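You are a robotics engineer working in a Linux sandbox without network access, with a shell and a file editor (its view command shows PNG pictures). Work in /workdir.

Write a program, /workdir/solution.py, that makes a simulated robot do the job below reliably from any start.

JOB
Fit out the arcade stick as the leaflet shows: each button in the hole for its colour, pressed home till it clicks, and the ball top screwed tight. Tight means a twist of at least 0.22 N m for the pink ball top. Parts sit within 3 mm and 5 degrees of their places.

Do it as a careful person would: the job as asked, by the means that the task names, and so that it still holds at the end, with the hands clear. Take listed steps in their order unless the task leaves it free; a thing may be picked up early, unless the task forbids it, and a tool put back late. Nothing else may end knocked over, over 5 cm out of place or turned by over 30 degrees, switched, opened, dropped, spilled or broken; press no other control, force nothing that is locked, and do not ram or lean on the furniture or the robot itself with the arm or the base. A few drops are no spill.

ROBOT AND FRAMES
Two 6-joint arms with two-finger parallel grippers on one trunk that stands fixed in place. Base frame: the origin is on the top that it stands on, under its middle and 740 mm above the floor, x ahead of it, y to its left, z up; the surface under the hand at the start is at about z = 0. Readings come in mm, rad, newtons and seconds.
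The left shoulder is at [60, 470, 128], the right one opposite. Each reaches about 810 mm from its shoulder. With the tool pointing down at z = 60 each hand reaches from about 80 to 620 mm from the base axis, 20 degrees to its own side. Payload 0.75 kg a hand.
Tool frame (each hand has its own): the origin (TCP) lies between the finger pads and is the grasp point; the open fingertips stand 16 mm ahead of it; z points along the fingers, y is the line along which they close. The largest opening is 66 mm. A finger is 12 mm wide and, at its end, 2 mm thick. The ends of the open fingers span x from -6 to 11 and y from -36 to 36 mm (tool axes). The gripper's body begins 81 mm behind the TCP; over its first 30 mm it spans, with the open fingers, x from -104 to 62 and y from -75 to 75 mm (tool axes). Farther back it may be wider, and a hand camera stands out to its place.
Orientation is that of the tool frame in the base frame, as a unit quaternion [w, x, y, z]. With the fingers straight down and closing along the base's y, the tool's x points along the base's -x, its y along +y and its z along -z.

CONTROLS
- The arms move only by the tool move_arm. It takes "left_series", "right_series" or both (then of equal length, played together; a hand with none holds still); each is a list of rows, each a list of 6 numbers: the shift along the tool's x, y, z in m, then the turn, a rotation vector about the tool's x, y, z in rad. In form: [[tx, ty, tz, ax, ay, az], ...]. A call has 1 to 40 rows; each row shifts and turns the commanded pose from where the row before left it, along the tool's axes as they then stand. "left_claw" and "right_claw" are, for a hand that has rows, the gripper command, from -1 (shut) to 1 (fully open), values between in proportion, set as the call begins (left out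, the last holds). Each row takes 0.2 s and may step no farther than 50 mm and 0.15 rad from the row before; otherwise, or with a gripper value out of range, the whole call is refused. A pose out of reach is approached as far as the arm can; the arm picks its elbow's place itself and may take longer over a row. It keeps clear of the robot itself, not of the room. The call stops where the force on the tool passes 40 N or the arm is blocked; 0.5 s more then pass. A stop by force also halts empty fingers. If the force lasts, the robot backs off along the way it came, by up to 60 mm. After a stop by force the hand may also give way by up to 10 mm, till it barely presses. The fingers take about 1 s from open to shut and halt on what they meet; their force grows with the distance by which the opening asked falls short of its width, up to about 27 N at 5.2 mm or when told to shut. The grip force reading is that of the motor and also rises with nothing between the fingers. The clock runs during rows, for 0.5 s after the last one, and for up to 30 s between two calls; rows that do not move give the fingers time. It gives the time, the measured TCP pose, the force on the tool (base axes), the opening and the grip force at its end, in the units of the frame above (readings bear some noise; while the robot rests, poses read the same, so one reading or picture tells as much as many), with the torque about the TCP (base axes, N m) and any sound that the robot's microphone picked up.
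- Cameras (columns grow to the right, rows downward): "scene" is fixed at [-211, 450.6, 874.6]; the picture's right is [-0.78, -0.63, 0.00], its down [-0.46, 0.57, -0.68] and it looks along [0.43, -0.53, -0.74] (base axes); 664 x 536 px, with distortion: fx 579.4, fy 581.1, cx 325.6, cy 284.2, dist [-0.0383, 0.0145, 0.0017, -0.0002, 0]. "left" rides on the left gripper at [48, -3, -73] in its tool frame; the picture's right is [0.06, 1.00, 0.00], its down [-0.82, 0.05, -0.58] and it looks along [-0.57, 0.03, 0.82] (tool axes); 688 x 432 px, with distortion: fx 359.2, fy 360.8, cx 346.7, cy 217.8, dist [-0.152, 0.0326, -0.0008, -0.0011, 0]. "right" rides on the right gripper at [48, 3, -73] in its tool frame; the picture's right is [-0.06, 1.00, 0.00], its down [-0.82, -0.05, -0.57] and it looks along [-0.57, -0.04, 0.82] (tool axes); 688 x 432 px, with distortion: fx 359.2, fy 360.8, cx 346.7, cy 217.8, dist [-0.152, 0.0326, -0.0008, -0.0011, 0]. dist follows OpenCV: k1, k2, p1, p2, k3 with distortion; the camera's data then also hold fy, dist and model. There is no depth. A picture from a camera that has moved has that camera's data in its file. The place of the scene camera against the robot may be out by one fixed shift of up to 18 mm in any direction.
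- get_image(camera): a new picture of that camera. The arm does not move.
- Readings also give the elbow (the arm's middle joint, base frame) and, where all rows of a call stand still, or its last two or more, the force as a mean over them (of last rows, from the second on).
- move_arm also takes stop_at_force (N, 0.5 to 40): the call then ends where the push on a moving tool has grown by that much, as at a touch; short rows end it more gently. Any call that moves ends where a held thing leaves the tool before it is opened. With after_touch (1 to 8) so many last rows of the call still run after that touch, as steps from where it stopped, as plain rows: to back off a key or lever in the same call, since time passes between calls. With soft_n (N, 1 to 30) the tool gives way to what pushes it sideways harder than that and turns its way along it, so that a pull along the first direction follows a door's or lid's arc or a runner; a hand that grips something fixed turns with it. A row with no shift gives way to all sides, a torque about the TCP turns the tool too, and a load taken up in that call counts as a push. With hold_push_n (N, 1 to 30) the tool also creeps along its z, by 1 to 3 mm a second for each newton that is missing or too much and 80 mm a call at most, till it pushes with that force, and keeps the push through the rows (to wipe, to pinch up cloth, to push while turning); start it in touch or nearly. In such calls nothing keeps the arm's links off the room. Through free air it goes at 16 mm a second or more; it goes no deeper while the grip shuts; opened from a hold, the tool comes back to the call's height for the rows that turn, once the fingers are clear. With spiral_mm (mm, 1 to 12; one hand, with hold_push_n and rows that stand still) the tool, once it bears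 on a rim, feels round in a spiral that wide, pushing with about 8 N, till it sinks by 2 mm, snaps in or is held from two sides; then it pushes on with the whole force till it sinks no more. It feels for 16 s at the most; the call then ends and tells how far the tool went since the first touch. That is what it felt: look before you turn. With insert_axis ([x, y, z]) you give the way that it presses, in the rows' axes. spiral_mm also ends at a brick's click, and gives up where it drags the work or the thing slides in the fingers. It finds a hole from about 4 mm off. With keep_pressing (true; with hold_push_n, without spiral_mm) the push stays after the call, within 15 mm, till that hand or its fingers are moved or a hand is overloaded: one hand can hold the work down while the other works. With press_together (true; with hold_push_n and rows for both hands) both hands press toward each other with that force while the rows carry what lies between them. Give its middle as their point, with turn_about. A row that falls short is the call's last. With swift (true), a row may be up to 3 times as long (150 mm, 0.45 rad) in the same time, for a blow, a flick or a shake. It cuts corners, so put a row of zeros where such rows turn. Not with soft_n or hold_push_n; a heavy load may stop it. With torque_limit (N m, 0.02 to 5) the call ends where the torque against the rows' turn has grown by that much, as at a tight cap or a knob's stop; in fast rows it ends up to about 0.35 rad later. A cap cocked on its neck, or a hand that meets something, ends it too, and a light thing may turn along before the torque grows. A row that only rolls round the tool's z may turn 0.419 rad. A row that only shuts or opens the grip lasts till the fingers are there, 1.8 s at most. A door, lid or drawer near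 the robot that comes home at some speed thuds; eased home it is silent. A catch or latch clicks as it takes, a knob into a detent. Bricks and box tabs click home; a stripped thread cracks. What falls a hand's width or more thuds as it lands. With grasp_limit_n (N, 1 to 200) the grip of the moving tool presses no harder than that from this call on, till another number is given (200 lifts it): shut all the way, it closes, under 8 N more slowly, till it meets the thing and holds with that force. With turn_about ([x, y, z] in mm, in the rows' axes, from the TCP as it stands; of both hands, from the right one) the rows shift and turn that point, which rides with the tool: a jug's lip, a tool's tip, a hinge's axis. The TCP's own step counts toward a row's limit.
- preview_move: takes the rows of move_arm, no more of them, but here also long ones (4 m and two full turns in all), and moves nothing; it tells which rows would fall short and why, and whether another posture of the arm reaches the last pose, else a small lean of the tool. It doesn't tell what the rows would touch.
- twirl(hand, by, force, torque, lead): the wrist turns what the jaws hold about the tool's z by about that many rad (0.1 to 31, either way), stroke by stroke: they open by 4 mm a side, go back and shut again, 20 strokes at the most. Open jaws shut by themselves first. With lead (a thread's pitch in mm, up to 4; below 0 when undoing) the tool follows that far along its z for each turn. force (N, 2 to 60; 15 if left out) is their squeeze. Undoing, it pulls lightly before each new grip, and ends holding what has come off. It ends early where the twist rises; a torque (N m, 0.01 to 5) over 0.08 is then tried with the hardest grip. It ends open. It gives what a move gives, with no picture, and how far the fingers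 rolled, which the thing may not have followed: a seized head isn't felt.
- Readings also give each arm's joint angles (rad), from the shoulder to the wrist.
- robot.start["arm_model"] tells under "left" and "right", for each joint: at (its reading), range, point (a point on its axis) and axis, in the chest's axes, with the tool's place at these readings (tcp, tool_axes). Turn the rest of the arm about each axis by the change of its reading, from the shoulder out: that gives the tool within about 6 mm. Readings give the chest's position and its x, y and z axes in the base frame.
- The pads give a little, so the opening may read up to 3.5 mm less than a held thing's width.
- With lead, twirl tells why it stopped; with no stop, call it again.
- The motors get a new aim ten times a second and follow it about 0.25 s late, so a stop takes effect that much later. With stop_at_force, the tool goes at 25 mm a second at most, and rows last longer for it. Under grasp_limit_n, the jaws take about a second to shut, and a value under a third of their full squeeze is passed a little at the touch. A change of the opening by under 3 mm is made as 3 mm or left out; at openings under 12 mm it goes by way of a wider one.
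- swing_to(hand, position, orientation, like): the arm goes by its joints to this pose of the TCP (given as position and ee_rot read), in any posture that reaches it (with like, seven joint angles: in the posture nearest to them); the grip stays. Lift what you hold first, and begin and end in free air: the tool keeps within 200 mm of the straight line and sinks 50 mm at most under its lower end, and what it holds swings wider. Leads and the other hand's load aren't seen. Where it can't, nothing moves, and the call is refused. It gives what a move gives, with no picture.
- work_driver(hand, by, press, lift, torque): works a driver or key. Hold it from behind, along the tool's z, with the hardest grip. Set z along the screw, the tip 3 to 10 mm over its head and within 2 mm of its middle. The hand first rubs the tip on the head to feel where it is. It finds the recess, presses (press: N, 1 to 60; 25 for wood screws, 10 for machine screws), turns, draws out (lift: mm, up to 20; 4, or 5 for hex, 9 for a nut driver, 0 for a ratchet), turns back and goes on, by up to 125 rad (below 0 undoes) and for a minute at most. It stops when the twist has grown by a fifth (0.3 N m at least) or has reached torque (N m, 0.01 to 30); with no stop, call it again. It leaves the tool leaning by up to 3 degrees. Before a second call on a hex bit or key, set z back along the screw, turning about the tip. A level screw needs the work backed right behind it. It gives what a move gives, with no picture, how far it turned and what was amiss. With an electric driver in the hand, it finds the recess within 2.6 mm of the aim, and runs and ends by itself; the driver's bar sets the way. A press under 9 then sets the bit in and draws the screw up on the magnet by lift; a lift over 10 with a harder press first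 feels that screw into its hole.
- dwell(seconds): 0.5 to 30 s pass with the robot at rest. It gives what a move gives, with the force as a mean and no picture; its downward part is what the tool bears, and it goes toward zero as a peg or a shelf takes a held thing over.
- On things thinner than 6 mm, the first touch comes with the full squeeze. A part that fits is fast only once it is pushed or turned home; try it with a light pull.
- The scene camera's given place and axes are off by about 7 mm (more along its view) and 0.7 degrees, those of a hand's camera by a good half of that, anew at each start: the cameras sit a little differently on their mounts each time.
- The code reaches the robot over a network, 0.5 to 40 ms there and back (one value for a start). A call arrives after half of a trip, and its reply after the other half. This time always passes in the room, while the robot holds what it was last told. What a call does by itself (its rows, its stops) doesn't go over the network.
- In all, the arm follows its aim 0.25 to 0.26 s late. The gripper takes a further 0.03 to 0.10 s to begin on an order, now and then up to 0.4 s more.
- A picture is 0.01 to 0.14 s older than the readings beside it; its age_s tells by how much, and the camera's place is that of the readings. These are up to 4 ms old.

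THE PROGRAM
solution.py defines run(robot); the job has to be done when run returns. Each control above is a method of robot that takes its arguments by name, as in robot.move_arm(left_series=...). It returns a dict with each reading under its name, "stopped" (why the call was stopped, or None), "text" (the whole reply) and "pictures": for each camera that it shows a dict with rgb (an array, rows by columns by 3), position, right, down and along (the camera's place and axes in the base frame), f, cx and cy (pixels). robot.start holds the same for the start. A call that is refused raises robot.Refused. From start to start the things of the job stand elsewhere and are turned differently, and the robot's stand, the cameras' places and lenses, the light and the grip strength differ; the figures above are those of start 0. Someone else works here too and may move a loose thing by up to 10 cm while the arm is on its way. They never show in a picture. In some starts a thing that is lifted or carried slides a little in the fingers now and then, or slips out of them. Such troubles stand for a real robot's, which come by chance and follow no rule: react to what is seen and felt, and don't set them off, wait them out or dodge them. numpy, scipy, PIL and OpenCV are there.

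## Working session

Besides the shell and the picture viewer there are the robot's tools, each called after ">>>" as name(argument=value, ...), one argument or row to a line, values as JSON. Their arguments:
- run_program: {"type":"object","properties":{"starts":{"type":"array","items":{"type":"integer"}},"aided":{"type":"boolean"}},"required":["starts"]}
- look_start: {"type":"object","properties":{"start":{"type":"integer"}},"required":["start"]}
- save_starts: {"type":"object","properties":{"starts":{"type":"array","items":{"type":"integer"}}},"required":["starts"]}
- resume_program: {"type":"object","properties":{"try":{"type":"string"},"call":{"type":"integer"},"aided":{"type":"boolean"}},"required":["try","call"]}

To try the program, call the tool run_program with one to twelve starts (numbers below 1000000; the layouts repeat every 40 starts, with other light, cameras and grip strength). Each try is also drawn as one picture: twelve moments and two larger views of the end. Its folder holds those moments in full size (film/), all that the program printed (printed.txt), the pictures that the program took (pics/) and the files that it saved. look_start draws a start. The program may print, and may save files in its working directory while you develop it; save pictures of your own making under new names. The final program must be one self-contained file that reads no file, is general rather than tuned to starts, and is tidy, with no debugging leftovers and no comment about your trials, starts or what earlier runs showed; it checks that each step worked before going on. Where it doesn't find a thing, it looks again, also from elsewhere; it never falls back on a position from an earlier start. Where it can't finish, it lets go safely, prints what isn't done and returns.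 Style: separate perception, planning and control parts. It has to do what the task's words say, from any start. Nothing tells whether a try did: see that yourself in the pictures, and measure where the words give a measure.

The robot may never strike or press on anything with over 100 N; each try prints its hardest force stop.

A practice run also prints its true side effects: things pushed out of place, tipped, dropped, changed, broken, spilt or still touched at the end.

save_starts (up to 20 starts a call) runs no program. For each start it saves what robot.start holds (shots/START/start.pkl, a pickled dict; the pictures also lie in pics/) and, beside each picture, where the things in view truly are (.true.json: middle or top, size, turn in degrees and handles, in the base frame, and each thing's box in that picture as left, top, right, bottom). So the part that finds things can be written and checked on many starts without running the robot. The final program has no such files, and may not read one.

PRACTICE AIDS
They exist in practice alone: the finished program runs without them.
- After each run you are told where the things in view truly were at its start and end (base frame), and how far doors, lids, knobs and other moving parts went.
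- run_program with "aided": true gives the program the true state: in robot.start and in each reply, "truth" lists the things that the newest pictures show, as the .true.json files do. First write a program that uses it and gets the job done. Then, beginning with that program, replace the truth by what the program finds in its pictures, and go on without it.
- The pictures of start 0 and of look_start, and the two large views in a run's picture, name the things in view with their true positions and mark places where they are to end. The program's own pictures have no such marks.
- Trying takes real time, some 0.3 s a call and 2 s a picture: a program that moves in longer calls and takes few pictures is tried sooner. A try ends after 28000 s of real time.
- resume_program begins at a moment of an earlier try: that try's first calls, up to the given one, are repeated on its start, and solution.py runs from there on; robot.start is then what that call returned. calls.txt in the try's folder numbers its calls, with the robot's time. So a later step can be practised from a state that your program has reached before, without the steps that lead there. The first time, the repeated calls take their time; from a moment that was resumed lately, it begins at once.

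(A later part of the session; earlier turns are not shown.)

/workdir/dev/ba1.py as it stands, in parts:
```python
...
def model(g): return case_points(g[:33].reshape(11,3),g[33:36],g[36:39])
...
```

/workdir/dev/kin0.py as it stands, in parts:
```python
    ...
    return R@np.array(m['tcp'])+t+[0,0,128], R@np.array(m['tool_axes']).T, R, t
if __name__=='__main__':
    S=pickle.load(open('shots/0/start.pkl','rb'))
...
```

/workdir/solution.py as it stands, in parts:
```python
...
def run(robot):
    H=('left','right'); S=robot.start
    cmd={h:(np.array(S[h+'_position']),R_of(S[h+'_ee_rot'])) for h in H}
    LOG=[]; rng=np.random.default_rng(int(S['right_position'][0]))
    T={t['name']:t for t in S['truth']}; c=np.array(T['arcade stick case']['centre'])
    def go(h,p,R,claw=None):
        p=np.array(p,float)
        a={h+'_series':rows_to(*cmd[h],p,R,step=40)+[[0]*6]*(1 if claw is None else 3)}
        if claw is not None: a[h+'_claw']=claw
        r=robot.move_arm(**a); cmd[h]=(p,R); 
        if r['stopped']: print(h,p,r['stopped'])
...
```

```bash
cd /workdir; mkdir -p dev/src; cat > dev/src/a_base.py <<'EOF'
"""Fit out the arcade stick: eleven buttons, shaft sleeve, dust washer and ball top.

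Lengths are in mm and angles in rad. A pose is a 4 x 4 matrix.
The file has five parts: the kit, geometry, perception, planning and control.
"""
from dataclasses import dataclass, field

import cv2
import numpy as np
from scipy.ndimage import map_coordinates
from scipy.spatial.transform import Rotation

HANDS = ("left", "right")
UP = np.array([0.0, 0.0, 1.0])

#KIT

# =====================================================================================
# Geometry
# =====================================================================================


def rot(vector):
    return cv2.Rodrigues(np.asarray(vector, float))[0]


def rotvec(matrix):
    return Rotation.from_matrix(matrix[:3, :3]).as_rotvec()


def pose(rotation=None, place=(0, 0, 0)):
    T = np.eye(4)
    if rotation is not None:
        T[:3, :3] = rotation
    T[:3, 3] = place
    return T


def inverse(T):
    return pose(T[:3, :3].T, -T[:3, :3].T @ T[:3, 3])


def carry(T, points):
    return np.asarray(points, float) @ T[:3, :3].T + T[:3, 3]


def small_pose(x):
    """The pose for a shift x[:3] and a turn x[3:]."""
    return pose(rot(x[3:]), x[:3])


def six(T):
    """The inverse of small_pose."""
    return np.r_[T[:3, 3], rotvec(T)]


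def shifted(T, by):
    return pose(T[:3, :3], T[:3, 3] + by)


def norm(v):
    return float(np.linalg.norm(v))


def unit(v):
    v = np.asarray(v, float)
    return v / np.maximum(np.linalg.norm(v, axis=-1, keepdims=True), 1e-12)


def turn_onto(a, b):
    """The smallest rotation that takes direction a to direction b."""
    axis = np.cross(a, b)
    if norm(axis) < 1e-9:
        axis = np.cross(a, [0.6, 0.8, 0.0])
    return rot(unit(axis) * angle_between(a, b))


def angle_between(a, b):
    return float(np.arctan2(norm(np.cross(a, b)), np.dot(a, b)))


def wrap(angle):
    return (angle + np.pi) % (2 * np.pi) - np.pi


def circle(count):
    a = np.linspace(0, 2 * np.pi, count, endpoint=False)
    return np.c_[np.cos(a), np.sin(a), np.zeros(count)]


def bearing(yaw):
    return np.array([np.cos(yaw), np.sin(yaw), 0.0])


def pointing_down(yaw, lean=0.0):
    """Tool axes: fingers down, the camera facing yaw, the fingertips leaning that way."""
    return rot([0, 0, yaw]) @ rot([0, -lean, 0]) @ np.diag([-1.0, 1.0, -1.0])


class Chain:
    """Kinematics of one arm, in the six joints that move."""

    def __init__(self, model, chest):
        self.used = [j for j, axis in enumerate(model["axis"]) if any(axis)]
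        self.home = np.array(model["at"])[self.used]
        self.limits = np.array(model["range"])[self.used]
        self.axes = unit(np.array(model["axis"])[self.used])
        self.points = np.array(model["point"])[self.used] + chest
        axes = Rotation.from_matrix(np.array(model["tool_axes"]).T).as_matrix()
        self.tool = pose(axes, np.array(model["tcp"]) + chest)
        self.shoulder = self.points[1]
        self.span = norm(self.points[2] - self.points[1]) + norm(self.points[4] - self.points[2])
        self.hand_length = norm(self.tool[:3, 3] - self.points[4])

    def frames(self, q):
        T, frames = np.eye(4), []
        for axis, point, change in zip(self.axes, self.points, q - self.home):
            R = rot(axis * change)
            T = T @ pose(R, point - R @ point)
            frames.append(T)
        return frames

    def forward(self, q):
        return self.frames(q)[-1] @ self.tool

    def jacobian(self, q):
        frames = self.frames(q)
        tcp = (frames[-1] @ self.tool)[:3, 3]
        axes = np.array([T[:3, :3] @ a for T, a in zip(frames, self.axes)])
        points = np.array([carry(T, p) for T, p in zip(frames, self.points)])
        return np.vstack([np.cross(axes, tcp - points).T, axes.T])

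    def solve(self, target, seed):
        """Joint angles near seed that give the target pose, or come nearest to it."""
        q = np.array(seed, float)
        scale = np.array([1, 1, 1, 200, 200, 200.0])
        for _ in range(60):
            T = self.forward(q)
            error = scale * np.r_[target[:3, 3] - T[:3, 3], rotvec(target[:3, :3] @ T[:3, :3].T)]
            if norm(error) < 0.003:
                break
            J = self.jacobian(q) * scale[:, None]
            step = np.linalg.solve(J.T @ J + np.eye(6) * (1 + norm(error)), J.T @ error)
            q += step * min(1.0, 0.3 / np.abs(step).max())
        return q

    def wrist(self, T):
        return T[:3, 3] - self.hand_length * T[:3, 2]

    def stretch(self, T):
        """The share of its full length that the arm needs for tool pose T."""
        return norm(self.wrist(T) - self.shoulder) / self.span

    def outward(self, point):
        """The yaw from the shoulder to a point."""
        return float(np.arctan2(point[1] - self.shoulder[1], point[0] - self.shoulder[0]))


EOF
cat > dev/src/b_kit.py <<'EOF'
# =====================================================================================
# The kit
# =====================================================================================

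# The case's frame lies in the middle of its panel: x from the lever to the buttons, y to the back.
PANEL_HEIGHT = 53.0
PANEL_HALF = np.array([129.0, 95.0])
HOLES = np.array([[25, 66, 11.85], [62, 66, 11.85], [99, 66, 11.85],
                  [-12, -4, 14.85], [25, 9, 14.85], [62, 9, 14.85], [99, 2, 14.85],
                  [-12, -44, 14.85], [25, -31, 14.85], [62, -31, 14.85], [99, -38, 14.85]])
SHAFT = np.array([-84.98, -8.19, 0.0])
RING_RADIUS = 37.3
STRIPES = (-68.5, -75.4, -81.8)

EOF
cat > dev/src/c_vision.py <<'EOF'
# =====================================================================================
# Perception
# =====================================================================================

# Where each hand's camera is meant to sit on its tool.
MOUNT = {"left": pose(rot(np.radians([-28.05, -26.42, 83.62])), [47.62, -2.88, -72.27]),
         "right": pose(rot(np.radians([-26.88, -28.51, 90.21])), [47.73, 2.89, -72.64])}

# Corners of a finger's outline in the tool frame, y from its inner face.
FINGER_FAR_ROOT = np.array([-27.36, 7.11, -54.5])
FINGER_FAR_TIP = np.array([-1.55, -0.10, 16.15])
FINGER_NEAR_TIP = np.array([8.10, -0.07, 16.05])
FINGER_OUTER_TIP = np.array([8.06, 2.50, 16.05])
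FINGER_OUTER_ROOT = np.array([19.67, 26.05, -40.2])


class Picture:
    """One camera picture with its lens model."""

    def __init__(self, data):
        self.rgb = np.asarray(data["rgb"])
        self.height, self.width = self.rgb.shape[:2]
        self.focal = np.array([data["f"], data.get("fy", data["f"])], float)
        self.centre = np.array([data["cx"], data["cy"]], float)
        self.dist = np.array(data.get("dist", np.zeros(5)), float)
        axes = np.array([data["right"], data["down"], data["along"]]).T
        self.read_pose = pose(Rotation.from_matrix(axes).as_matrix(), data["position"])
        self.smooth = cv2.GaussianBlur(self.rgb.astype(np.float32), (0, 0), 0.7)
        self.grey = self.smooth.mean(axis=2)
        self.blueness = self.smooth[..., 2] - self.smooth[..., :2].mean(axis=2)

    def project(self, points):
        """Pixels of points that are given in the camera's frame."""
        depth = np.maximum(points[..., 2], 1.0)
        x, y = points[..., 0] / depth, points[..., 1] / depth
        r = np.minimum(x * x + y * y, 2.5)
        k1, k2, p1, p2 = self.dist[:4]
        k = 1 + k1 * r + k2 * r * r
        u = x * k + 2 * p1 * x * y + p2 * (r + 2 * x * x)
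        v = y * k + p1 * (r + 2 * y * y) + 2 * p2 * x * y
        return np.stack([u, v], axis=-1) * self.focal + self.centre

    def rays(self, pixels):
        """Unit directions, in the camera's frame, through pixels."""
        flat = (np.asarray(pixels, float).reshape(-1, 1, 2) - self.centre) / self.focal
        flat = cv2.undistortPointsIter(flat, np.eye(3), self.dist, None, None, (3, 40, 1e-8))
        return unit(np.c_[flat[:, 0], np.ones(len(flat))])

    def shows(self, pixels, margin=2.0):
        return ((pixels[..., 0] > margin) & (pixels[..., 0] < self.width - 1 - margin)
                & (pixels[..., 1] > margin) & (pixels[..., 1] < self.height - 1 - margin))

    def lookup(self, plane, pixels):
        """The plane's values at the nearest pixels."""
        i = np.clip(np.round(pixels), 0, [self.width - 1, self.height - 1]).astype(int)
        return plane[i[..., 1], i[..., 0]]

    def blank(self):
        return np.zeros((self.height, self.width), np.uint8)


def sample(plane, pixels):
    return map_coordinates(plane, [pixels[..., 1], pixels[..., 0]], order=1, mode="nearest")


def grown(mask, by):
    return cv2.dilate(mask.astype(np.uint8), np.ones((2 * by + 1, 2 * by + 1), np.uint8)) > 0


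def scan_lines(pixels, normals, reach):
    """Offsets, a quarter pixel apart, and the pixels at them across an outline."""
    offsets = np.arange(-reach - 2, reach + 2.01, 0.25)
    return offsets[8:-8], pixels[:, None] + normals[:, None] * offsets[None, :, None]


def step_of(values):
    return values[:, 12:-4] - values[:, 4:-12]


def ridge_of(values):
    return values[:, 8:-8] - 0.5 * (values[:, 16:] + values[:, :-16])


def peak_of(response, offsets):
    """Offset and height of each row's peak; the height is 0 where it lies at the row's end."""
    best, height = response.argmax(axis=1), response.max(axis=1)
    near = np.abs(np.arange(len(offsets))[None] - best[:, None]) <= 6
    weight = np.clip(response - 0.6 * height[:, None], 0, None) * near
    inner = (best > 0) & (best < len(offsets) - 1)
    return weight @ offsets / np.maximum(weight.sum(axis=1), 1e-9), height * inner


@dataclass
class Edges:
    """Points of a model's outline with the pixels where the picture shows them."""
    points: np.ndarray
    pixels: np.ndarray
    normals: np.ndarray
    sought: int

    def misfit(self, picture, to_camera):
        return ((picture.project(carry(to_camera, self.points)) - self.pixels) * self.normals).sum(axis=1)


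def outline_in(picture, to_camera, points, tangents):
    """Pixels and picture normals of model points, and which of them lie in the picture."""
    seen = carry(to_camera, points)
    pixels = picture.project(seen)
    along = unit(picture.project(carry(to_camera, points + 0.01 * tangents)) - pixels)
    inside = picture.shows(pixels, 4) & (unit(seen)[:, 2] > 0.55)
    return pixels, np.c_[along[:, 1], -along[:, 0]], inside


def fit_to_edges(picture, place, find_edges, start, covariance, reaches, noise=0.5):
    """Fit the numbers x, known as start +- covariance, so that the model at place(x) lies on its edges.

    Returns x, its covariance, the number of edge points that agree and the number looked for.
    """
    x, prior = np.array(start, float), np.linalg.inv(covariance)
    information, agreeing, sought = prior, 0, 0
    nudges = 1e-5 * np.eye(6)
    for reach in reaches:
        edges = find_edges(place(x), reach)
        if len(edges.points) < 6:
            return np.array(start, float), covariance, 0, edges.sought
        back = inverse(place(x))
        H = np.array([six(back @ place(x + d)) for d in 1e-5 * np.eye(len(x))]).T / 1e-5
        for _ in range(4):
            T = place(x)
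            misfit = edges.misfit(picture, T)
            J = np.array([edges.misfit(picture, T @ small_pose(d)) - misfit for d in nudges]).T / 1e-5 @ H
            weight = 1 / (1 + (misfit / max(0.5, reach / 4)) ** 2) / max(noise, reach / 4) ** 2
            information = prior + J.T @ (J * weight[:, None])
            x = x - np.linalg.solve(information, J.T @ (weight * misfit) + prior @ (x - start))
        agreeing, sought = int((np.abs(edges.misfit(picture, place(x))) < 1.0).sum()), edges.sought
    return x, np.linalg.inv(information), agreeing, sought


# ---- the robot's own fingers --------------------------------------------------------


def finger_outline(gap):
    """Points and tangents of the straight edges of both fingers, in the tool frame."""
    lines = ((FINGER_OUTER_TIP, FINGER_OUTER_ROOT, 18), (FINGER_FAR_TIP, FINGER_NEAR_TIP, 8),
             (FINGER_FAR_ROOT, FINGER_FAR_TIP, 18))
    points, tangents = [], []
    for side in (1, -1):
        for a, b, count in lines:
            share = np.linspace(0.12, 0.88, count)[:, None]
            points.append((a + share * (b - a) + [0, gap / 2, 0]) * [1, side, 1])
            tangents.append(np.tile(unit(b - a) * [side, 1, side], (count, 1)))
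    return np.vstack(points), np.vstack(tangents)


def finger_edges(picture, gap, to_camera, reach):
    points, tangents = finger_outline(gap)
    pixels, normals, inside = outline_in(picture, to_camera, points, tangents)
    offsets, lines = scan_lines(pixels, normals, reach)
    offset, height = peak_of(step_of(sample(picture.grey, lines)), offsets)
    ok = inside & (height > 12)
    return Edges(points[ok], (pixels + offset[:, None] * normals)[ok], normals[ok], int(inside.sum()))


def rough_mount_shift(picture, hand, gap):
    """Search widely for the shift of the camera on its mount that puts the fingers where they show."""
    points, tangents = finger_outline(gap)
    to_camera = inverse(MOUNT[hand])
    normals = outline_in(picture, to_camera, points, tangents)[1]
    across = np.arange(-10, 10.1, 0.8)
    grid = np.stack(np.meshgrid(across, across, np.arange(-10, 10.1, 2.0)), axis=-1).reshape(-1, 3)
    pixels = picture.project(carry(to_camera, points)[None] - grid[:, None])
    shade = np.log(picture.grey + 10)
    contrast = sample(shade, pixels + 3 * normals) - sample(shade, pixels - 3 * normals)
    return MOUNT[hand][:3, :3] @ grid[np.clip(contrast, -0.6, 0.6).sum(axis=1).argmax()]


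def finger_mask(picture, gap, to_camera, margin=5):
    """The pixels that the fingers and their carriages may cover."""
    mask = picture.blank()
    corners = np.array([FINGER_FAR_ROOT, FINGER_FAR_TIP, FINGER_NEAR_TIP, FINGER_OUTER_TIP, FINGER_OUTER_ROOT])
    for side in (1, -1):
        c = (corners + [0, gap / 2, 0]) * [1, side, 1]
        line = picture.project(carry(to_camera, np.vstack([np.linspace(a, b, 10) for a, b in zip(c, c[1:])])))
        edge, below = picture.width / 2 + side * picture.width, 2 * picture.height
        knuckle = line[-1, 1] - (0 if gap > 50 else 35)
        rest = [[line[-1, 0], knuckle], [edge, knuckle], [edge, below], [line[0, 0], below]]
        cv2.fillPoly(mask, [np.vstack([line, rest]).round().astype(np.int32)], 1)
    return grown(mask, margin)


# ---- the case -----------------------------------------------------------------------


def panel_likeness(picture):
    """1 where a pixel has the panel's dark blue, 0 where it has not."""
    red, green, blue = cv2.split(cv2.GaussianBlur(picture.smooth, (0, 0), 0.8) + 6)
    blueish, reddish = np.log(blue / green), np.abs(np.log(red / green))
    return (np.clip((blueish - 0.1) / 0.12, 0, 1) * np.clip((0.9 - blueish) / 0.15, 0, 1)
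            * np.clip((0.3 - reddish) / 0.1, 0, 1)).astype(np.float32)


def search_case(picture, camera, centre, radius, hidden=None, cell=3.0):
    """Match the panel's pattern to the picture as seen from above. Returns score and (x, y, yaw)."""
    border = int(190 / cell)
    steps = np.arange(-border - int(radius / cell), border + int(radius / cell) + 1) * cell
    x, y = np.meshgrid(centre[0] + steps, centre[1] + steps)
    seen = carry(inverse(camera), np.stack([x, y, np.full(x.shape, PANEL_HEIGHT)], axis=-1))
    pixels = picture.project(seen)
    known = picture.shows(pixels) & (unit(seen)[..., 2] > 0.55)
    if hidden is not None:
        known &= ~picture.lookup(hidden, pixels)
    top = ((sample(panel_likeness(picture), pixels) - 0.5) * known).astype(np.float32)
    gx, gy = np.meshgrid(*[np.arange(-border, border + 1) * cell] * 2)
    best = (-1.0, None)
    for yaw in np.radians(np.arange(0, 360, 3)):
        u, v = gx * np.cos(yaw) + gy * np.sin(yaw), gy * np.cos(yaw) - gx * np.sin(yaw)
        beyond = np.maximum(np.abs(u) - PANEL_HALF[0], np.abs(v) - PANEL_HALF[1])
        pattern = np.select([beyond < 0, beyond < 18], [1, -1], 0).astype(np.float32)
        for hx, hy, hole_radius in HOLES:
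            pattern[np.hypot(u - hx, v - hy) < hole_radius] = -3
        scores = cv2.matchTemplate(top, pattern, cv2.TM_CCORR) * 2 / np.abs(pattern).sum()
        _, score, _, (i, j) = cv2.minMaxLoc(scores)
        if score > best[0]:
            best = (score, np.array([x[0, i + border], y[j + border, 0], wrap(yaw)]))
    return best


def case_marks(open_holes):
    """Points and tangents of the open holes' rims and of the white lines, and which are lines."""
    rims = [HOLES[k] * [1, 1, 0] + HOLES[k, 2] * circle(32) for k in open_holes]
    along = np.linspace(-112, 112, 32)
    lines = [SHAFT + RING_RADIUS * circle(64)] + [np.c_[along, np.full(32, y), np.zeros(32)] for y in STRIPES]
    tangents = [np.cross(circle(32), UP)] * len(rims) + [np.cross(circle(64), UP), np.tile([1.0, 0, 0], (96, 1))]
    points = np.vstack(rims + lines)
    return points, np.vstack(tangents), np.arange(len(points)) >= 32 * len(rims)


def case_edges(picture, open_holes, hidden, to_camera, reach):
    points, tangents, is_line = case_marks(open_holes)
    pixels, normals, inside = outline_in(picture, to_camera, points, tangents)
    inside &= ~picture.lookup(hidden, pixels)
    offsets, lines = scan_lines(pixels, normals, reach)
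    response = np.where(is_line[:, None], 0.5 * ridge_of(sample(picture.grey, lines)),
                        step_of(sample(picture.blueness, lines)))
    offset, height = peak_of(response, offsets)
    found = pixels + offset[:, None] * normals
    ok = inside & (height > 4) & picture.shows(found) & ~picture.lookup(hidden, found)
    return Edges(points[ok], found[ok], normals[ok], int(inside.sum()))


# ---- calibration --------------------------------------------------------------------


class Calibration:
    """A Kalman filter for the place of the case and for the errors in each arm's readings.

    Per arm it holds joint offsets, the camera's error on its mount, sag that grows with reach,
    and some play that is forgotten as the hand moves on.
    """

    CASE = slice(0, 3)
    CASE_SPREAD = np.array([25.0, 25.0, 0.1])
    PLAY_SPREAD = np.array([0.35, 0.35, 0.35, 0.0015, 0.0015, 0.001])
    ARM_SPREAD = np.r_[0.02, 0.015, 0.015, 0.05, 0.035, 0.06, [4.0] * 3, [0.005] * 3, 0.006, 0.006, PLAY_SPREAD]

    def __init__(self, chains):
        self.chains = chains
        size = len(self.ARM_SPREAD)
        self.block = {hand: 3 + size * k + np.arange(size) for k, hand in enumerate(HANDS)}
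        self.x = np.zeros(3 + 2 * size)
        self.covariance = np.diag(np.r_[self.CASE_SPREAD, self.ARM_SPREAD, self.ARM_SPREAD] ** 2)

    def _arm(self, hand, x):
        return (self.x if x is None else x)[self.block[hand]]

    def case(self, x=None):
        cx, cy, yaw = (self.x if x is None else x)[self.CASE]
        return pose(rot([0, 0, yaw]), [cx, cy, PANEL_HEIGHT])

    def mount(self, hand, x=None):
        error = self._arm(hand, x)[6:12]
        return pose(rot(error[3:]) @ MOUNT[hand][:3, :3], MOUNT[hand][:3, 3] + error[:3])

    def joint_error(self, hand, q, x=None):
        arm, chain = self._arm(hand, x), self.chains[hand]
        reach = norm((chain.wrist(chain.forward(q)) - chain.shoulder)[:2])
        return arm[:6] + np.r_[0, arm[12:14], 0, 0, 0] * (reach - 450) / 200

    def tool(self, hand, q, x=None):
        """The true pose of the tool when the motors read q."""
        T = self.chains[hand].forward(q + self.joint_error(hand, q, x))
        return T @ small_pose(self._arm(hand, x)[14:])

    def camera(self, hand, q, x=None):
        return self.tool(hand, q, x) @ self.mount(hand, x)

    def motors_for(self, hand, target, seed):
        """The motor readings at which the tool truly has the target pose."""
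        wanted = target @ inverse(small_pose(self._arm(hand, None)[14:]))
        q = self.chains[hand].solve(wanted, seed + self.joint_error(hand, seed))
        return q - self.joint_error(hand, q - self.joint_error(hand, seed))

    def moved(self, hand, distance):
        keep = np.exp(-distance / 120.0)
        play = self.block[hand][14:]
        self.x[play] *= keep
        self.covariance[play, :] *= keep
        self.covariance[:, play] *= keep
        self.covariance[play, play] += (1 - keep ** 2) * self.PLAY_SPREAD ** 2

    def put_case(self, place):
        """Forget where the case was and start again from a rough place."""
        self.x[self.CASE] = place
        self.covariance[self.CASE, :] = self.covariance[:, self.CASE] = 0
        self.covariance[self.CASE, self.CASE] = np.diag(self.CASE_SPREAD ** 2)

    def loosen_case(self, shift):
        """Allow for the case having slid by about so much."""
        self.covariance[self.CASE, self.CASE] += np.diag([shift, shift, shift / 100]) ** 2

    def _fit(self, picture, place, find_edges, start, reaches, least, share):
        x, covariance, agreeing, sought = fit_to_edges(picture, place, find_edges, start, self.covariance, reaches)
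        self.last = (agreeing, sought) #DEV
        if agreeing < max(least, share * sought):
            return False
        self.x, self.covariance = x, (covariance + covariance.T) / 2
        return True

    def see_fingers(self, hand, picture, gap, first=False):
        """Learn the camera's place on the tool from the outline of the open fingers."""
        start = self.x.copy()
        if first:
            start[self.block[hand][6:9]] = rough_mount_shift(picture, hand, gap)
        return self._fit(picture, lambda x: inverse(self.mount(hand, x)),
                         lambda T, reach: finger_edges(picture, gap, T, reach), start, (6, 4, 3, 2), 40, 0.55)

    def see_case(self, hand, q, picture, open_holes, hidden, reaches=(6, 4, 2, 2)):
        """Learn from the holes and white lines of the panel. False if they are not where expected."""
        return self._fit(picture, lambda x: inverse(self.camera(hand, q, x)) @ self.case(x),
                         lambda T, reach: case_edges(picture, open_holes, hidden, T, reach),
                         self.x, reaches, 30, 0.6)

    def find_case(self, hand, q, picture, open_holes, hidden):
        """Search the picture for the case, wherever it stands, and learn from it."""
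        camera = self.camera(hand, q)
        aim = camera[:3, 3] + camera[:3, 2] * (camera[2, 3] - PANEL_HEIGHT) * 0.8
        score, place = search_case(picture, camera, aim, 200, hidden, 2.5)
        self.score = score #DEV
        if score < 0.2:
            return False
        before = self.x.copy(), self.covariance.copy()
        self.put_case(place)
        if self.see_case(hand, q, picture, open_holes, hidden, (12, 10, 8, 5, 3, 2, 2)):
            return True
        self.x, self.covariance = before
        return False


EOF
cat > dev/src/f_arm.py <<'EOF'
# =====================================================================================
# Control
# =====================================================================================

FULL_OPENING = 66.0


class Arm:
    """Moves one arm to true poses, making up for the dead band that friction gives each joint."""

    def __init__(self, robot, hand, calibration):
        self.robot, self.hand, self.calibration = robot, hand, calibration
        self.chain = calibration.chains[hand]
        self.reply = robot.start
        self.q = self._joints(robot.start)
        self.lead = np.zeros(6)  # the command minus the motors' reading

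    # ---- readings

    def _joints(self, reply):
        w, x, y, z = reply[self.hand + "_ee_rot"]
        read = pose(Rotation.from_quat([x, y, z, w]).as_matrix(), reply[self.hand + "_position"])
        return self.chain.solve(read, np.array(reply[self.hand + "_joint angles"])[self.chain.used])

    def _arrive(self, q, commanded=None):
        self.calibration.moved(self.hand, 250 * norm(q - self.q))
        low, high = self._dead_band(q)
        command = self.q + self.lead if commanded is None else commanded
        self.q, self.lead = q, np.clip(command - q, low, high)

    def take(self, reply, commanded=None):
        self.reply = reply
        self._arrive(self._joints(reply), commanded)
        return reply

    @property
    def tool(self):
        return self.calibration.tool(self.hand, self.q)

    @property
    def camera(self):
        return self.calibration.camera(self.hand, self.q)

    @property
    def gap(self):
        return self.reply[self.hand + "_finger_gap"]

    @property
    def force(self):
        return np.array(self.reply[self.hand + "_contact_force"])

    def picture(self):
        picture = Picture(self.robot.get_image(camera=self.hand)["pictures"][self.hand])
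        self._arrive(self.chain.solve(picture.read_pose @ inverse(MOUNT[self.hand]), self.q))
        return picture

    # ---- motion

    def _dead_band(self, q):
        """By how much the command has to lead each joint to move it down, and up, its range."""
        reach = norm((self.chain.wrist(self.chain.forward(q)) - self.chain.shoulder)[:2])
        low = np.array([-3.5, -0.072 * reach, -10.0, -3.0, -6.0, -4.5])
        high = np.array([3.5, 0.02 * reach, 4.5, 3.0, 6.0, 4.5])
        return low / 1000, high / 1000

    def _path(self, target, step):
        """Motor angles along a straight line to the target pose."""
        here = self.tool
        yaw_now = self.chain.outward(here[:3, 3])
        seed = self.q.copy()
        swing = wrap(self.chain.outward(target[:3, 3]) - yaw_now)
        seed[0] += swing * self.chain.axes[0, 2]
        turned = rot([0, 0, swing]) @ here[:3, :3]
        roll = rotvec(turned.T @ target[:3, :3])[2] * np.dot(self.chain.axes[5], self.chain.tool[:3, 2])
        seed[5] = wrap(seed[5] + roll)
        end = self.calibration.motors_for(self.hand, target, seed)
        turn = max(norm(rotvec(here[:3, :3].T @ target[:3, :3])), np.abs(end - self.q).max() / 1.5)
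        count = int(max(1, np.ceil(norm(target[:3, 3] - here[:3, 3]) / step), np.ceil(turn / 0.11)))
        path = []
        for share in np.linspace(0, 1, count + 1)[1:]:
            q = self.q + share * (end - self.q)
            place = here[:3, 3] + share * (target[:3, 3] - here[:3, 3])
            path.append(self.calibration.motors_for(self.hand, pose(self.calibration.tool(self.hand, q)[:3, :3], place), q))
        return path

    def _commands(self, path):
        """Joint commands that drag the joints along the path in spite of their friction."""
        commands, lead, last = [], self.lead.copy(), self.q.copy()
        for q in path:
            low, high = self._dead_band(q)
            moving = np.abs(q - last) > 0.0012
            lead = np.where(moving, np.where(q > last, high, low), lead)
            last = np.where(moving, q, last)
            commands.append(last + lead)
        return commands

    def _rows(self, commands):
        rows, last = [], self.chain.forward(self.q + self.lead)
        for command in commands:
            goal = self.chain.forward(command)
            step = six(inverse(last) @ goal)
            parts = int(max(1, np.ceil(norm(step[:3]) / 48), np.ceil(norm(step[3:]) / 0.145)))
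            for k in range(parts):
                shift = rot(step[3:] * k / parts).T @ step[:3] / parts
                rows.append([*(shift / 1000), *(step[3:] / parts)])
            last = goal
        return rows

    def send(self, rows, opening=None, commanded=None, **options):
        rows = [[float(v) for v in row] for row in rows]
        if opening is not None:
            options[self.hand + "_claw"] = float(np.clip(2 * opening / FULL_OPENING - 1, -1, 1))
        reply = self.robot.move_arm(**{self.hand + "_series": rows}, **options)
        return self.take(reply, None if reply["stopped"] else commanded)

    def move(self, target, step=35.0, opening=None, **options):
        """One straight move. Returns the reason why it was stopped, if it was."""
        commands = self._commands(self._path(target, step))
        for first in range(0, len(commands), 18):
            some = commands[first:first + 18]
            stopped = self.send(self._rows(some), opening, some[-1], **options)["stopped"]
            if stopped:
                return stopped
        return None

    def grip(self, opening, **options):
        return self.send([[0] * 6], opening, **options)


EOF
cat > dev/build.py <<'EOF'
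import sys, glob, re
def core(dev=True):
    fs=sorted(glob.glob('/workdir/dev/src/*.py')); T={f.split('/')[-1][0]:open(f).read() for f in fs}
    s=T.pop('a').replace('#KIT\n',T.pop('b'))+''.join(T[k] for k in sorted(T))
    if not dev: s=''.join(l for l in s.splitlines(True) if '#DEV' not in l)
    return s
if __name__=='__main__':
    a=sys.argv[1:]
    open('/workdir/dev/core.py','w').write(core())
    if a==['final']: s=core(False).rstrip()+'\n'
    else: s=core()+open('/workdir/dev/devtools.py').read()+''.join(open(f).read() for f in a)
    compile(s,'solution.py','exec'); open('/workdir/solution.py','w').write(s)
EOF
cat > dev/devtools.py <<'EOF'
import pickle, time, sys
np.set_printoptions(precision=2, suppress=True, linewidth=170)
class Rec:
    """logs calls"""
    def __init__(s,robot): s.r=robot; s.start=robot.start; s.Refused=robot.Refused; s.log=[]
    def __getattr__(s,name):
        def f(**k):
            r=getattr(s.r,name)(**k); s.log.append((name,k,{a:b for a,b in r.items() if a!='pictures'})); return r
        return f
def extra(r):
    return ' | '.join(l for l in r['text'].split('\n') if not l.startswith(('left_','right_','chest','clock','left joints','right joints')))
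EOF
cat > dev/t_cal.py <<'EOF'
import sys; sys.path.insert(0,'/workdir/dev')
from core import *; import pickle, time
np.set_printoptions(precision=2, suppress=True, linewidth=170)
for s in (0,4,7):
    S,L=pickle.load(open(f'runs/007_start{s}/log.pkl','rb'))
    ch={h:Chain(S['arm_model'][h],np.array([0,0,128.])) for h in HANDS}; cal=Calibration(ch)
    for h in HANDS:
        t=time.time(); print(h,cal.see_fingers(h,Picture(S['pictures'][h]),66,True),cal.last,cal._arm(h,None)[6:12],time.time()-t)
    seen=set(); out=[]
    for tag,h,r,p,cmd in L:
        if tag!='case': continue
        pic=Picture(p); q=ch[h].solve(pic.read_pose@inverse(MOUNT[h]),np.array(r[h+'_joint angles'])[ch[h].used]); cal.moved(h,300)
        m=finger_mask(pic,66,inverse(cal.mount(h))); before=inverse(cal.case())@cal.tool(h,q); t=time.time()
        ok=cal.see_case(h,q,pic,range(11),m) if h in seen else cal.find_case(h,q,pic,range(11),m)
        if ok: seen.add(h)
        d=six(inverse(before)@inverse(cal.case())@cal.tool(h,q)); out.append('%s%d:%d/%d %.1f %.2f'%(h[0],ok,*cal.last,norm(d[:3]),np.degrees(norm(d[3:]))))
    print('; '.join(out),time.time()-t); print(cal.x[:3]*[1,1,57.3],S['truth'][0]['centre'],S['truth'][0]['yaw'])
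EOF
python3 dev/build.py && python3 dev/t_cal.py
```

```text
left True (82, 86) [ 3.89  1.07 -3.28  0.    0.   -0.  ] 0.69455885887146
right True (77, 81) [-5.01 -1.83  1.87 -0.   -0.   -0.  ] 0.20971179008483887
r1:364/368 299.4 91.14; r1:436/445 1.9 0.68; r1:311/318 0.5 0.15; r1:212/220 0.8 0.13; r1:407/411 0.5 0.05; r1:127/138 0.3 0.10; r1:360/363 0.5 0.04; r1:386/402 0.3 0.09; r1:213/216 0.8 0.10; r1:460/461 0.4 0.14; r1:309/311 0.9 0.08; r1:449/454 0.2 0.05; r1:290/296 0.7 0.19; r1:286/286 0.3 0.17; l1:422/422 3.7 5.35; l1:403/404 1.9 0.09; l1:424/433 0.3 0.20; l1:302/319 0.6 0.19; l1:234/234 0.8 0.17; l1:444/444 1.0 0.10; l1:383/397 0.9 0.20; l1:382/382 0.2 0.08; l1:444/445 0.4 0.06; l1:121/121 0.6 0.08 0.2339494228363037
[278.51 -58.17 -90.76] [290.0, -51.0, 44.0] -90.0
left True (64, 76) [ 2.01 -1.43  6.56  0.    0.    0.01] 0.45180797576904297
right True (73, 80) [-2.45 -0.5   3.86  0.   -0.01  0.  ] 0.2037050724029541
r1:273/276 245.4 90.01; r1:351/351 3.8 1.67; r1:432/432 1.1 0.18; r1:400/400 0.3 0.14; r1:452/452 0.2 0.05; r1:340/340 1.1 0.15; r1:325/325 0.4 0.13; r1:365/365 0.6 0.08; r1:337/337 0.2 0.03; r1:307/307 0.3 0.03; r1:283/287 0.3 0.10; r1:397/397 0.1 0.04; r1:371/371 0.5 0.02; r1:320/320 0.3 0.13; l1:428/428 8.0 3.19; l1:446/446 0.3 0.14; l1:478/478 0.3 0.06; l1:439/439 0.4 0.15; l1:464/465 0.5 0.16; l1:403/405 0.5 0.05; l1:386/386 0.5 0.06; l1:485/486 0.2 0.02; l1:426/426 0.5 0.07; l1:329/329 0.4 0.02 0.23414158821105957
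[312.77 -50.67  85.42] [309.0, -57.0, 44.0] 85.0
left True (80, 87) [ 4.03  0.95 -4.63 -0.   -0.    0.  ] 0.48639678955078125
right True (78, 83) [-4.53  1.58 -0.29 -0.   -0.   -0.  ] 0.18109655380249023
r1:393/395 230.5 6.83; r1:124/124 0.5 0.08; r1:444/445 1.2 0.18; r1:363/364 0.8 0.17; r1:116/117 0.5 0.17; r1:174/174 0.6 0.04; r1:251/251 0.5 0.03; r1:325/333 0.5 0.11; r1:326/345 0.2 0.12; r1:224/227 0.3 0.07; r1:382/385 0.7 0.06; r1:202/204 0.4 0.06; r1:332/352 0.5 0.12; r1:288/296 0.7 0.05; l1:355/366 1.9 1.45; l1:414/414 1.1 0.21; l1:304/304 0.1 0.07; l1:376/386 0.5 0.10; l1:338/341 0.4 0.10; l1:285/285 0.5 0.12; l1:428/428 0.4 0.10; l1:340/344 0.6 0.05; l1:383/390 0.5 0.04; l1:377/378 0.3 0.07 0.23476958274841309
[235.47 -31.27  -7.32] [233.0, -31.0, 44.0] -7.0
```

```bash
cd /workdir; cat >> dev/devtools.py <<'EOF'
class Ex:
    """experiment helper"""
    def __init__(s,robot,hands=('right',),views=3):
        s.robot=Rec(robot); S=robot.start; s.S=S; s.pics=[]
        s.ch={h:Chain(S['arm_model'][h],np.array([0,0,128.])) for h in HANDS}; s.cal=cal=Calibration(s.ch)
        s.arm={h:Arm(s.robot,h,cal) for h in HANDS}; s.T=S['truth']; s.open=list(range(11))
        c=s.T[0]; cal.put_case([*c['centre'][:2],np.radians(c['yaw'])]); cal.covariance[0,0]=cal.covariance[1,1]=0.3**2; cal.covariance[2,2]=0.008**2
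        for h in HANDS: cal.see_fingers(h,Picture(S['pictures'][h]),66,True)
        for h in hands:
            a=s.arm[h]; sg=1 if h=='left' else -1
            a.move(pose(pointing_down(0),[290,sg*330,250]))
            C=cal.case()[:3,3]; out=a.chain.outward(C)
            for k,(dy,z,lean) in enumerate(((0,220,0),(0.9,170,-0.15),(-0.9,150,0))[:views]):
                R=pointing_down(out+dy,lean); p=C-bearing(out+dy)*10; p[2]=z
                while a.chain.stretch(pose(R,p))>0.93: p-=5*bearing(out)
                a.move(pose(R,p)); s.look(h,'cal',reaches=(25,20,12,8,5,3,2) if k==0 else (8,5,3,2))
            if h=='left' and len(hands)>1 and hands[-1]!='left': a.move(pose(pointing_down(0),[290,sg*330,250]))
            if h=='right' and len(hands)>1 and hands[-1]!='right': a.move(pose(pointing_down(0),[290,sg*330,250]))
    def look(s,h,tag,case=True,reaches=(4,3,2),hide=None):
        a=s.arm[h]; pic=a.picture(); cal=s.cal; b=inverse(cal.case())@a.tool
        if case:
            m=finger_mask(pic,a.gap,inverse(cal.mount(h)))
            if hide is not None: m|=hide(pic)
            ok=cal.see_case(h,a.q,pic,s.open,m,reaches); d=six(inverse(b)@inverse(cal.case())@a.tool)
            print('  look',len(s.pics),tag,ok,cal.last,'change',d[:3],np.degrees(d[3:]))
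        s.pics.append(dict(tag=tag,hand=h,rgb=pic.rgb,f=pic.focal,c=pic.centre,dist=pic.dist,tool=a.tool,mount=cal.mount(h),case=cal.case(),gap=a.gap,open=list(s.open)))
        return pic
    def go(s,h,T,tag='',tries=1,tol=0.6,**k):
        a=s.arm[h]; o=[]
        for i in range(tries):
            st=a.move(T,**k); e=a.tool[:3,3]-T[:3,3]; o.append(str(e.round(1)))
            if st or norm(e)<tol: break
        print('go',tag,' '.join(o),'rot %.1f'%np.degrees(norm(rotvec(a.tool[:3,:3].T@T[:3,:3]))),'F',a.force,st or '',extra(a.reply)); return st
    def state(s,h,tag):
        a=s.arm[h]; print(tag,'tcp(case)',(inverse(s.cal.case())@a.tool)[:3,3],'gap',a.gap,'gf',a.reply[h+'_grasp_force'],'F',a.force,'Tq',a.reply[h+'_ft_torque'],'t',a.reply['clock'],a.reply['stopped'],extra(a.reply))
    def truth(s,name,cam='scene'):
        r=s.robot.get_image(camera=cam)
        for t in r['truth']:
            if name in t['name']: print('   truth',t['name'],carry(inverse(s.cal.case()),t['centre']),t['foot_top_z'],'tilt',t['tilt'],'yaw',t['yaw'])
    def part(s,name,k=0): return np.array([t for t in s.T if name in t['name']][k]['centre'])
    def save(s): pickle.dump((s.pics,s.robot.log),open('log.pkl','wb'))
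EOF
cat > dev/e1.py <<'EOF'
def run(robot):
    E=Ex(robot); h='right'; a=E.arm[h]; cal=E.cal
    try:
      for name,k,mode in (('red',3,'plain'),('yellow',4,'spiral'),('blue',6,'off')):
        p=E.part(name); yaw=a.chain.outward(p); R=pointing_down(yaw); at=lambda z: pose(R,np.r_[p[:2],z]-R@[3,0,0])
        E.go(h,shifted(a.tool,[0,0,150-a.tool[2,3]])); E.go(h,at(150),opening=50); E.go(h,at(65),'hover',3); E.look(h,'hover',False)
        E.go(h,at(35),'down',2,1.0,step=12); E.look(h,'down',False)
        a.grip(0); E.state(h,'gripped'); E.look(h,'gripped',False)
        E.go(h,at(130),'lift'); E.state(h,'lifted'); E.look(h,'lifted',False)
        H=carry(cal.case(),HOLES[k]*[1,1,0]); R=pointing_down(a.chain.outward(H)); off=R@[1.5,1.5,0] if mode=='off' else 0
        over=lambda z: pose(R,H+off+[0,0,z+31]-R@[3,0,0])
        def hide(pic):
            m=pic.blank(); P=np.vstack([circle(24)*18+[3,0,z] for z in (2,32)]); cv2.fillConvexPoly(m,cv2.convexHull(pic.project(carry(inverse(cal.mount(h)),P)).astype(np.int32)),1); return m>0
        E.go(h,over(45),'above'); E.look(h,'above',hide=hide)
        E.go(h,over(7),'near',4); E.look(h,'near',hide=hide); E.go(h,over(7),'near',4)
        if mode=='spiral':
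            a.send([[0]*6]*3,hold_push_n=8,spiral_mm=4)
        else: E.go(h,over(-10),'in',step=4,stop_at_force=8)
        E.state(h,'in'); E.look(h,'in',False); E.truth(name)
        if mode=='off': a.send([[0]*6]*3,hold_push_n=8,spiral_mm=4); E.state(h,'spiral'); E.look(h,'spiral',False); E.truth(name)
        a.grip(40); E.state(h,'opened'); E.open.remove(k)
        E.go(h,over(15),'up',step=15); E.look(h,'released',False); E.truth(name)
        a.grip(0)
        E.go(h,over(-12),'press',step=5,stop_at_force=6); E.state(h,'touch'); E.look(h,'touch',False)
        for f in (10,20):
            a.send([[0]*6]*6,hold_push_n=f); E.state(h,'push%d'%f)
        E.go(h,over(20),'up',step=15); E.look(h,'pressed',False); E.truth(name)
    finally: E.save()
EOF
python3 dev/build.py dev/e1.py
```

```text
(no output)
```

>>> run_program(
  starts=[3],
  aided=true,
)

```text
start 3: the program ran to its end; ended at 134 s after 125 calls; force stops 0; side effects: as button4 is still touched; picture: runs/008_start3/film.png
truly, at the start (base frame, mm): arcade stick case middle [281.0, -64.0, 44.0], turned -96.0 degrees; shaft sleeve middle [323.0, 162.0, 17.0], turned -94.0 degrees; dust washer middle [328.0, 237.0, 17.0], turned -94.0 degrees; red arcade button middle [300.0, -355.0, 18.0], turned -90.0 degrees; yellow arcade button middle [225.0, -280.0, 18.0], turned -90.0 degrees; green arcade button middle [375.0, -355.0, 18.0], turned -90.0 degrees; blue arcade button middle [225.0, -430.0, 18.0], turned -90.0 degrees; yellow arcade button middle [300.0, -430.0, 18.0], turned -90.0 degrees; blue arcade button middle [375.0, -280.0, 18.0], turned -90.0 degrees; red arcade button middle [225.0, -355.0, 18.0], turned -90.0 degrees; green arcade button middle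 [300.0, -280.0, 18.0], turned -90.0 degrees; small white button middle [228.0, 243.0, 18.0], turned -94.0 degrees; small orange button middle [223.0, 168.0, 18.0], turned -94.0 degrees; small white button middle [233.0, 318.0, 18.0], turned -94.0 degrees; pink ball top middle [333.0, 312.0, 20.0], turned -94.0 degrees; purple t-shirt middle [592.0, 438.0, 44.0], its own corners (two of the hem, then the upper outer ends) [[498.0, 430.0, 3.0], [602.0, 456.0, 2.0], [511.0, 309.0, 12.0], [523.0, 497.0, 1.0]], the middle of its top edge [702.0, 406.0, 5.0], 12% lying open
truly, at the end (base frame, mm): arcade stick case middle [281.0, -64.0, 44.0], turned -96.0 degrees; shaft sleeve middle [323.0, 162.0, 17.0], turned -94.0 degrees; dust washer middle [328.0, 237.0, 17.0], turned -94.0 degrees; red arcade button middle [278.0, -52.0, 48.0], turned -58.0 degrees; yellow arcade button middle [287.0, -90.0, 64.0], turned -106.0 degrees; blue arcade button middle [265.0, -172.0, 68.0], turned -45.0 degrees; yellow arcade button middle [300.0, -430.0, 18.0], turned -90.0 degrees; blue arcade button middle [375.0, -280.0, 18.0], turned -90.0 degrees; red arcade button middle [225.0, -355.0, 18.0], turned -90.0 degrees; small white button middle [228.0, 243.0, 18.0], turned -94.0 degrees; small orange button middle [223.0, 168.0, 18.0], turned -94.0 degrees; small white button middle [233.0, 318.0, 18.0], turned -94.0 degrees; pink ball top middle [333.0, 312.0, 20.0], turned -94.0 degrees; white button tray middle [315.0, -360.0, 6.0], turned -90.0 degrees; purple t-shirt middle [592.0, 438.0, 44.0], its own corners (two of the hem, then the upper outer ends) [[498.0, 430.0, 3.0], [602.0, 456.0, 2.0], [511.0, 309.0, 12.0], [523.0, 497.0, 1.0]], the middle of its top edge [702.0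, 406.0, 5.0], 12% lying open; arcade stick leaflet middle [588.0, -67.0, 133.0], turned -89.0 degrees
 along as the tool got
in tcp(case) [98.8   1.42 31.12] gap 31.6 gf 33.0 F [-0.6 -2.7 -1.3] Tq [0.13, -0.06, -0.01] t 107.0 stopped in row 4 (right hand): the force on the tool changed by as much as was asked; the commanded pose now lies on the row's line, as far along as the tool got stopped in row 4 (right hand): the force on the tool changed by as much as was asked; the commanded pose now lies on the row's line, as far along as the tool got
   truth blue arcade button [105.83  -1.72  15.  ] [53.0, 83.0] tilt 5 yaw -48.0
   truth blue arcade button [204.78 116.51 -35.  ] [4.0, 32.0] tilt 0 yaw -90.0
spiral tcp(case) [101.64   0.18  29.68] gap 31.6 gf 33.2 F [0.3 0.3 6.7] Tq [0.13, -0.2, 0.03] t 124.4 None the right tool went since the first touch: [-2.3, -3.7, -1.0]
   truth blue arcade button [108.92  -2.4   15.  ] [53.0, 83.0] tilt 3 yaw -44.0
   truth blue arcade button [204.78 116.51 -35.  ] [4.0, 32.0] tilt 0 yaw -90.0
opened tcp(case) [101.85   0.39  29.66] gap 39.6 gf 0.2 F [0.8 1.6 0.3] Tq [-0.12, 0.08, 0.02] t 126.2 None 
go up [-3.3 -3.6 -7.2] rot 2.1 F [-3.5 -5.9 -0.7]  
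   truth blue arcade button [108.92  -2.4   15.  ] [54.0, 82.0] tilt 0 yaw -44.0
   truth blue arcade button [204.78 116.51 -35.  ] [4.0, 32.0] tilt 0 yaw -90.0
go press [-2.5 -2.5 20.8] rot 2.1 F [-1.1 -2.3 -1.3] stopped in row 1 (right hand): the force on the tool changed by as much as was asked; the commanded pose now lies on the row's line, as far along as the tool got stopped in row 1 (right hand): the force on the tool changed by as much as was asked; the commanded pose now lies on the row's line, as far along as the tool got
touch tcp(case) [99.7  -0.75 39.85] gap 22.4 gf 32.9 F [-1.1 -2.3 -1.3] Tq [0.09, -0.1, -0.01] t 129.3 stopped in row 1 (right hand): the force on the tool changed by as much as was asked; the commanded pose now lies on the row's line, as far along as the tool got stopped in row 1 (right hand): the force on the tool changed by as much as was asked; the commanded pose now lies on the row's line, as far along as the tool got
push10 tcp(case) [96.84  1.36 39.68] gap 22.4 gf 32.9 F [-0.7 -0.8  9.3] Tq [-0.08, 0.16, 0.01] t 131.1 None 
push20 tcp(case) [90.87  5.21 38.4 ] gap 22.4 gf 32.9 F [ 4.2  5.  21.6] Tq [-0.15, 0.36, -0.05] t 132.8 None 
go up [ -2.1  -2.5 -11.1] rot 1.7 F [3.8 5.3 2.8]  
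   truth blue arcade button [109.13  -4.39  15.  ] [53.0, 83.0] tilt 3 yaw -45.0
   truth blue arcade button [204.78 116.51 -35.  ] [4.0, 32.0] tilt 0 yaw -90.0
```

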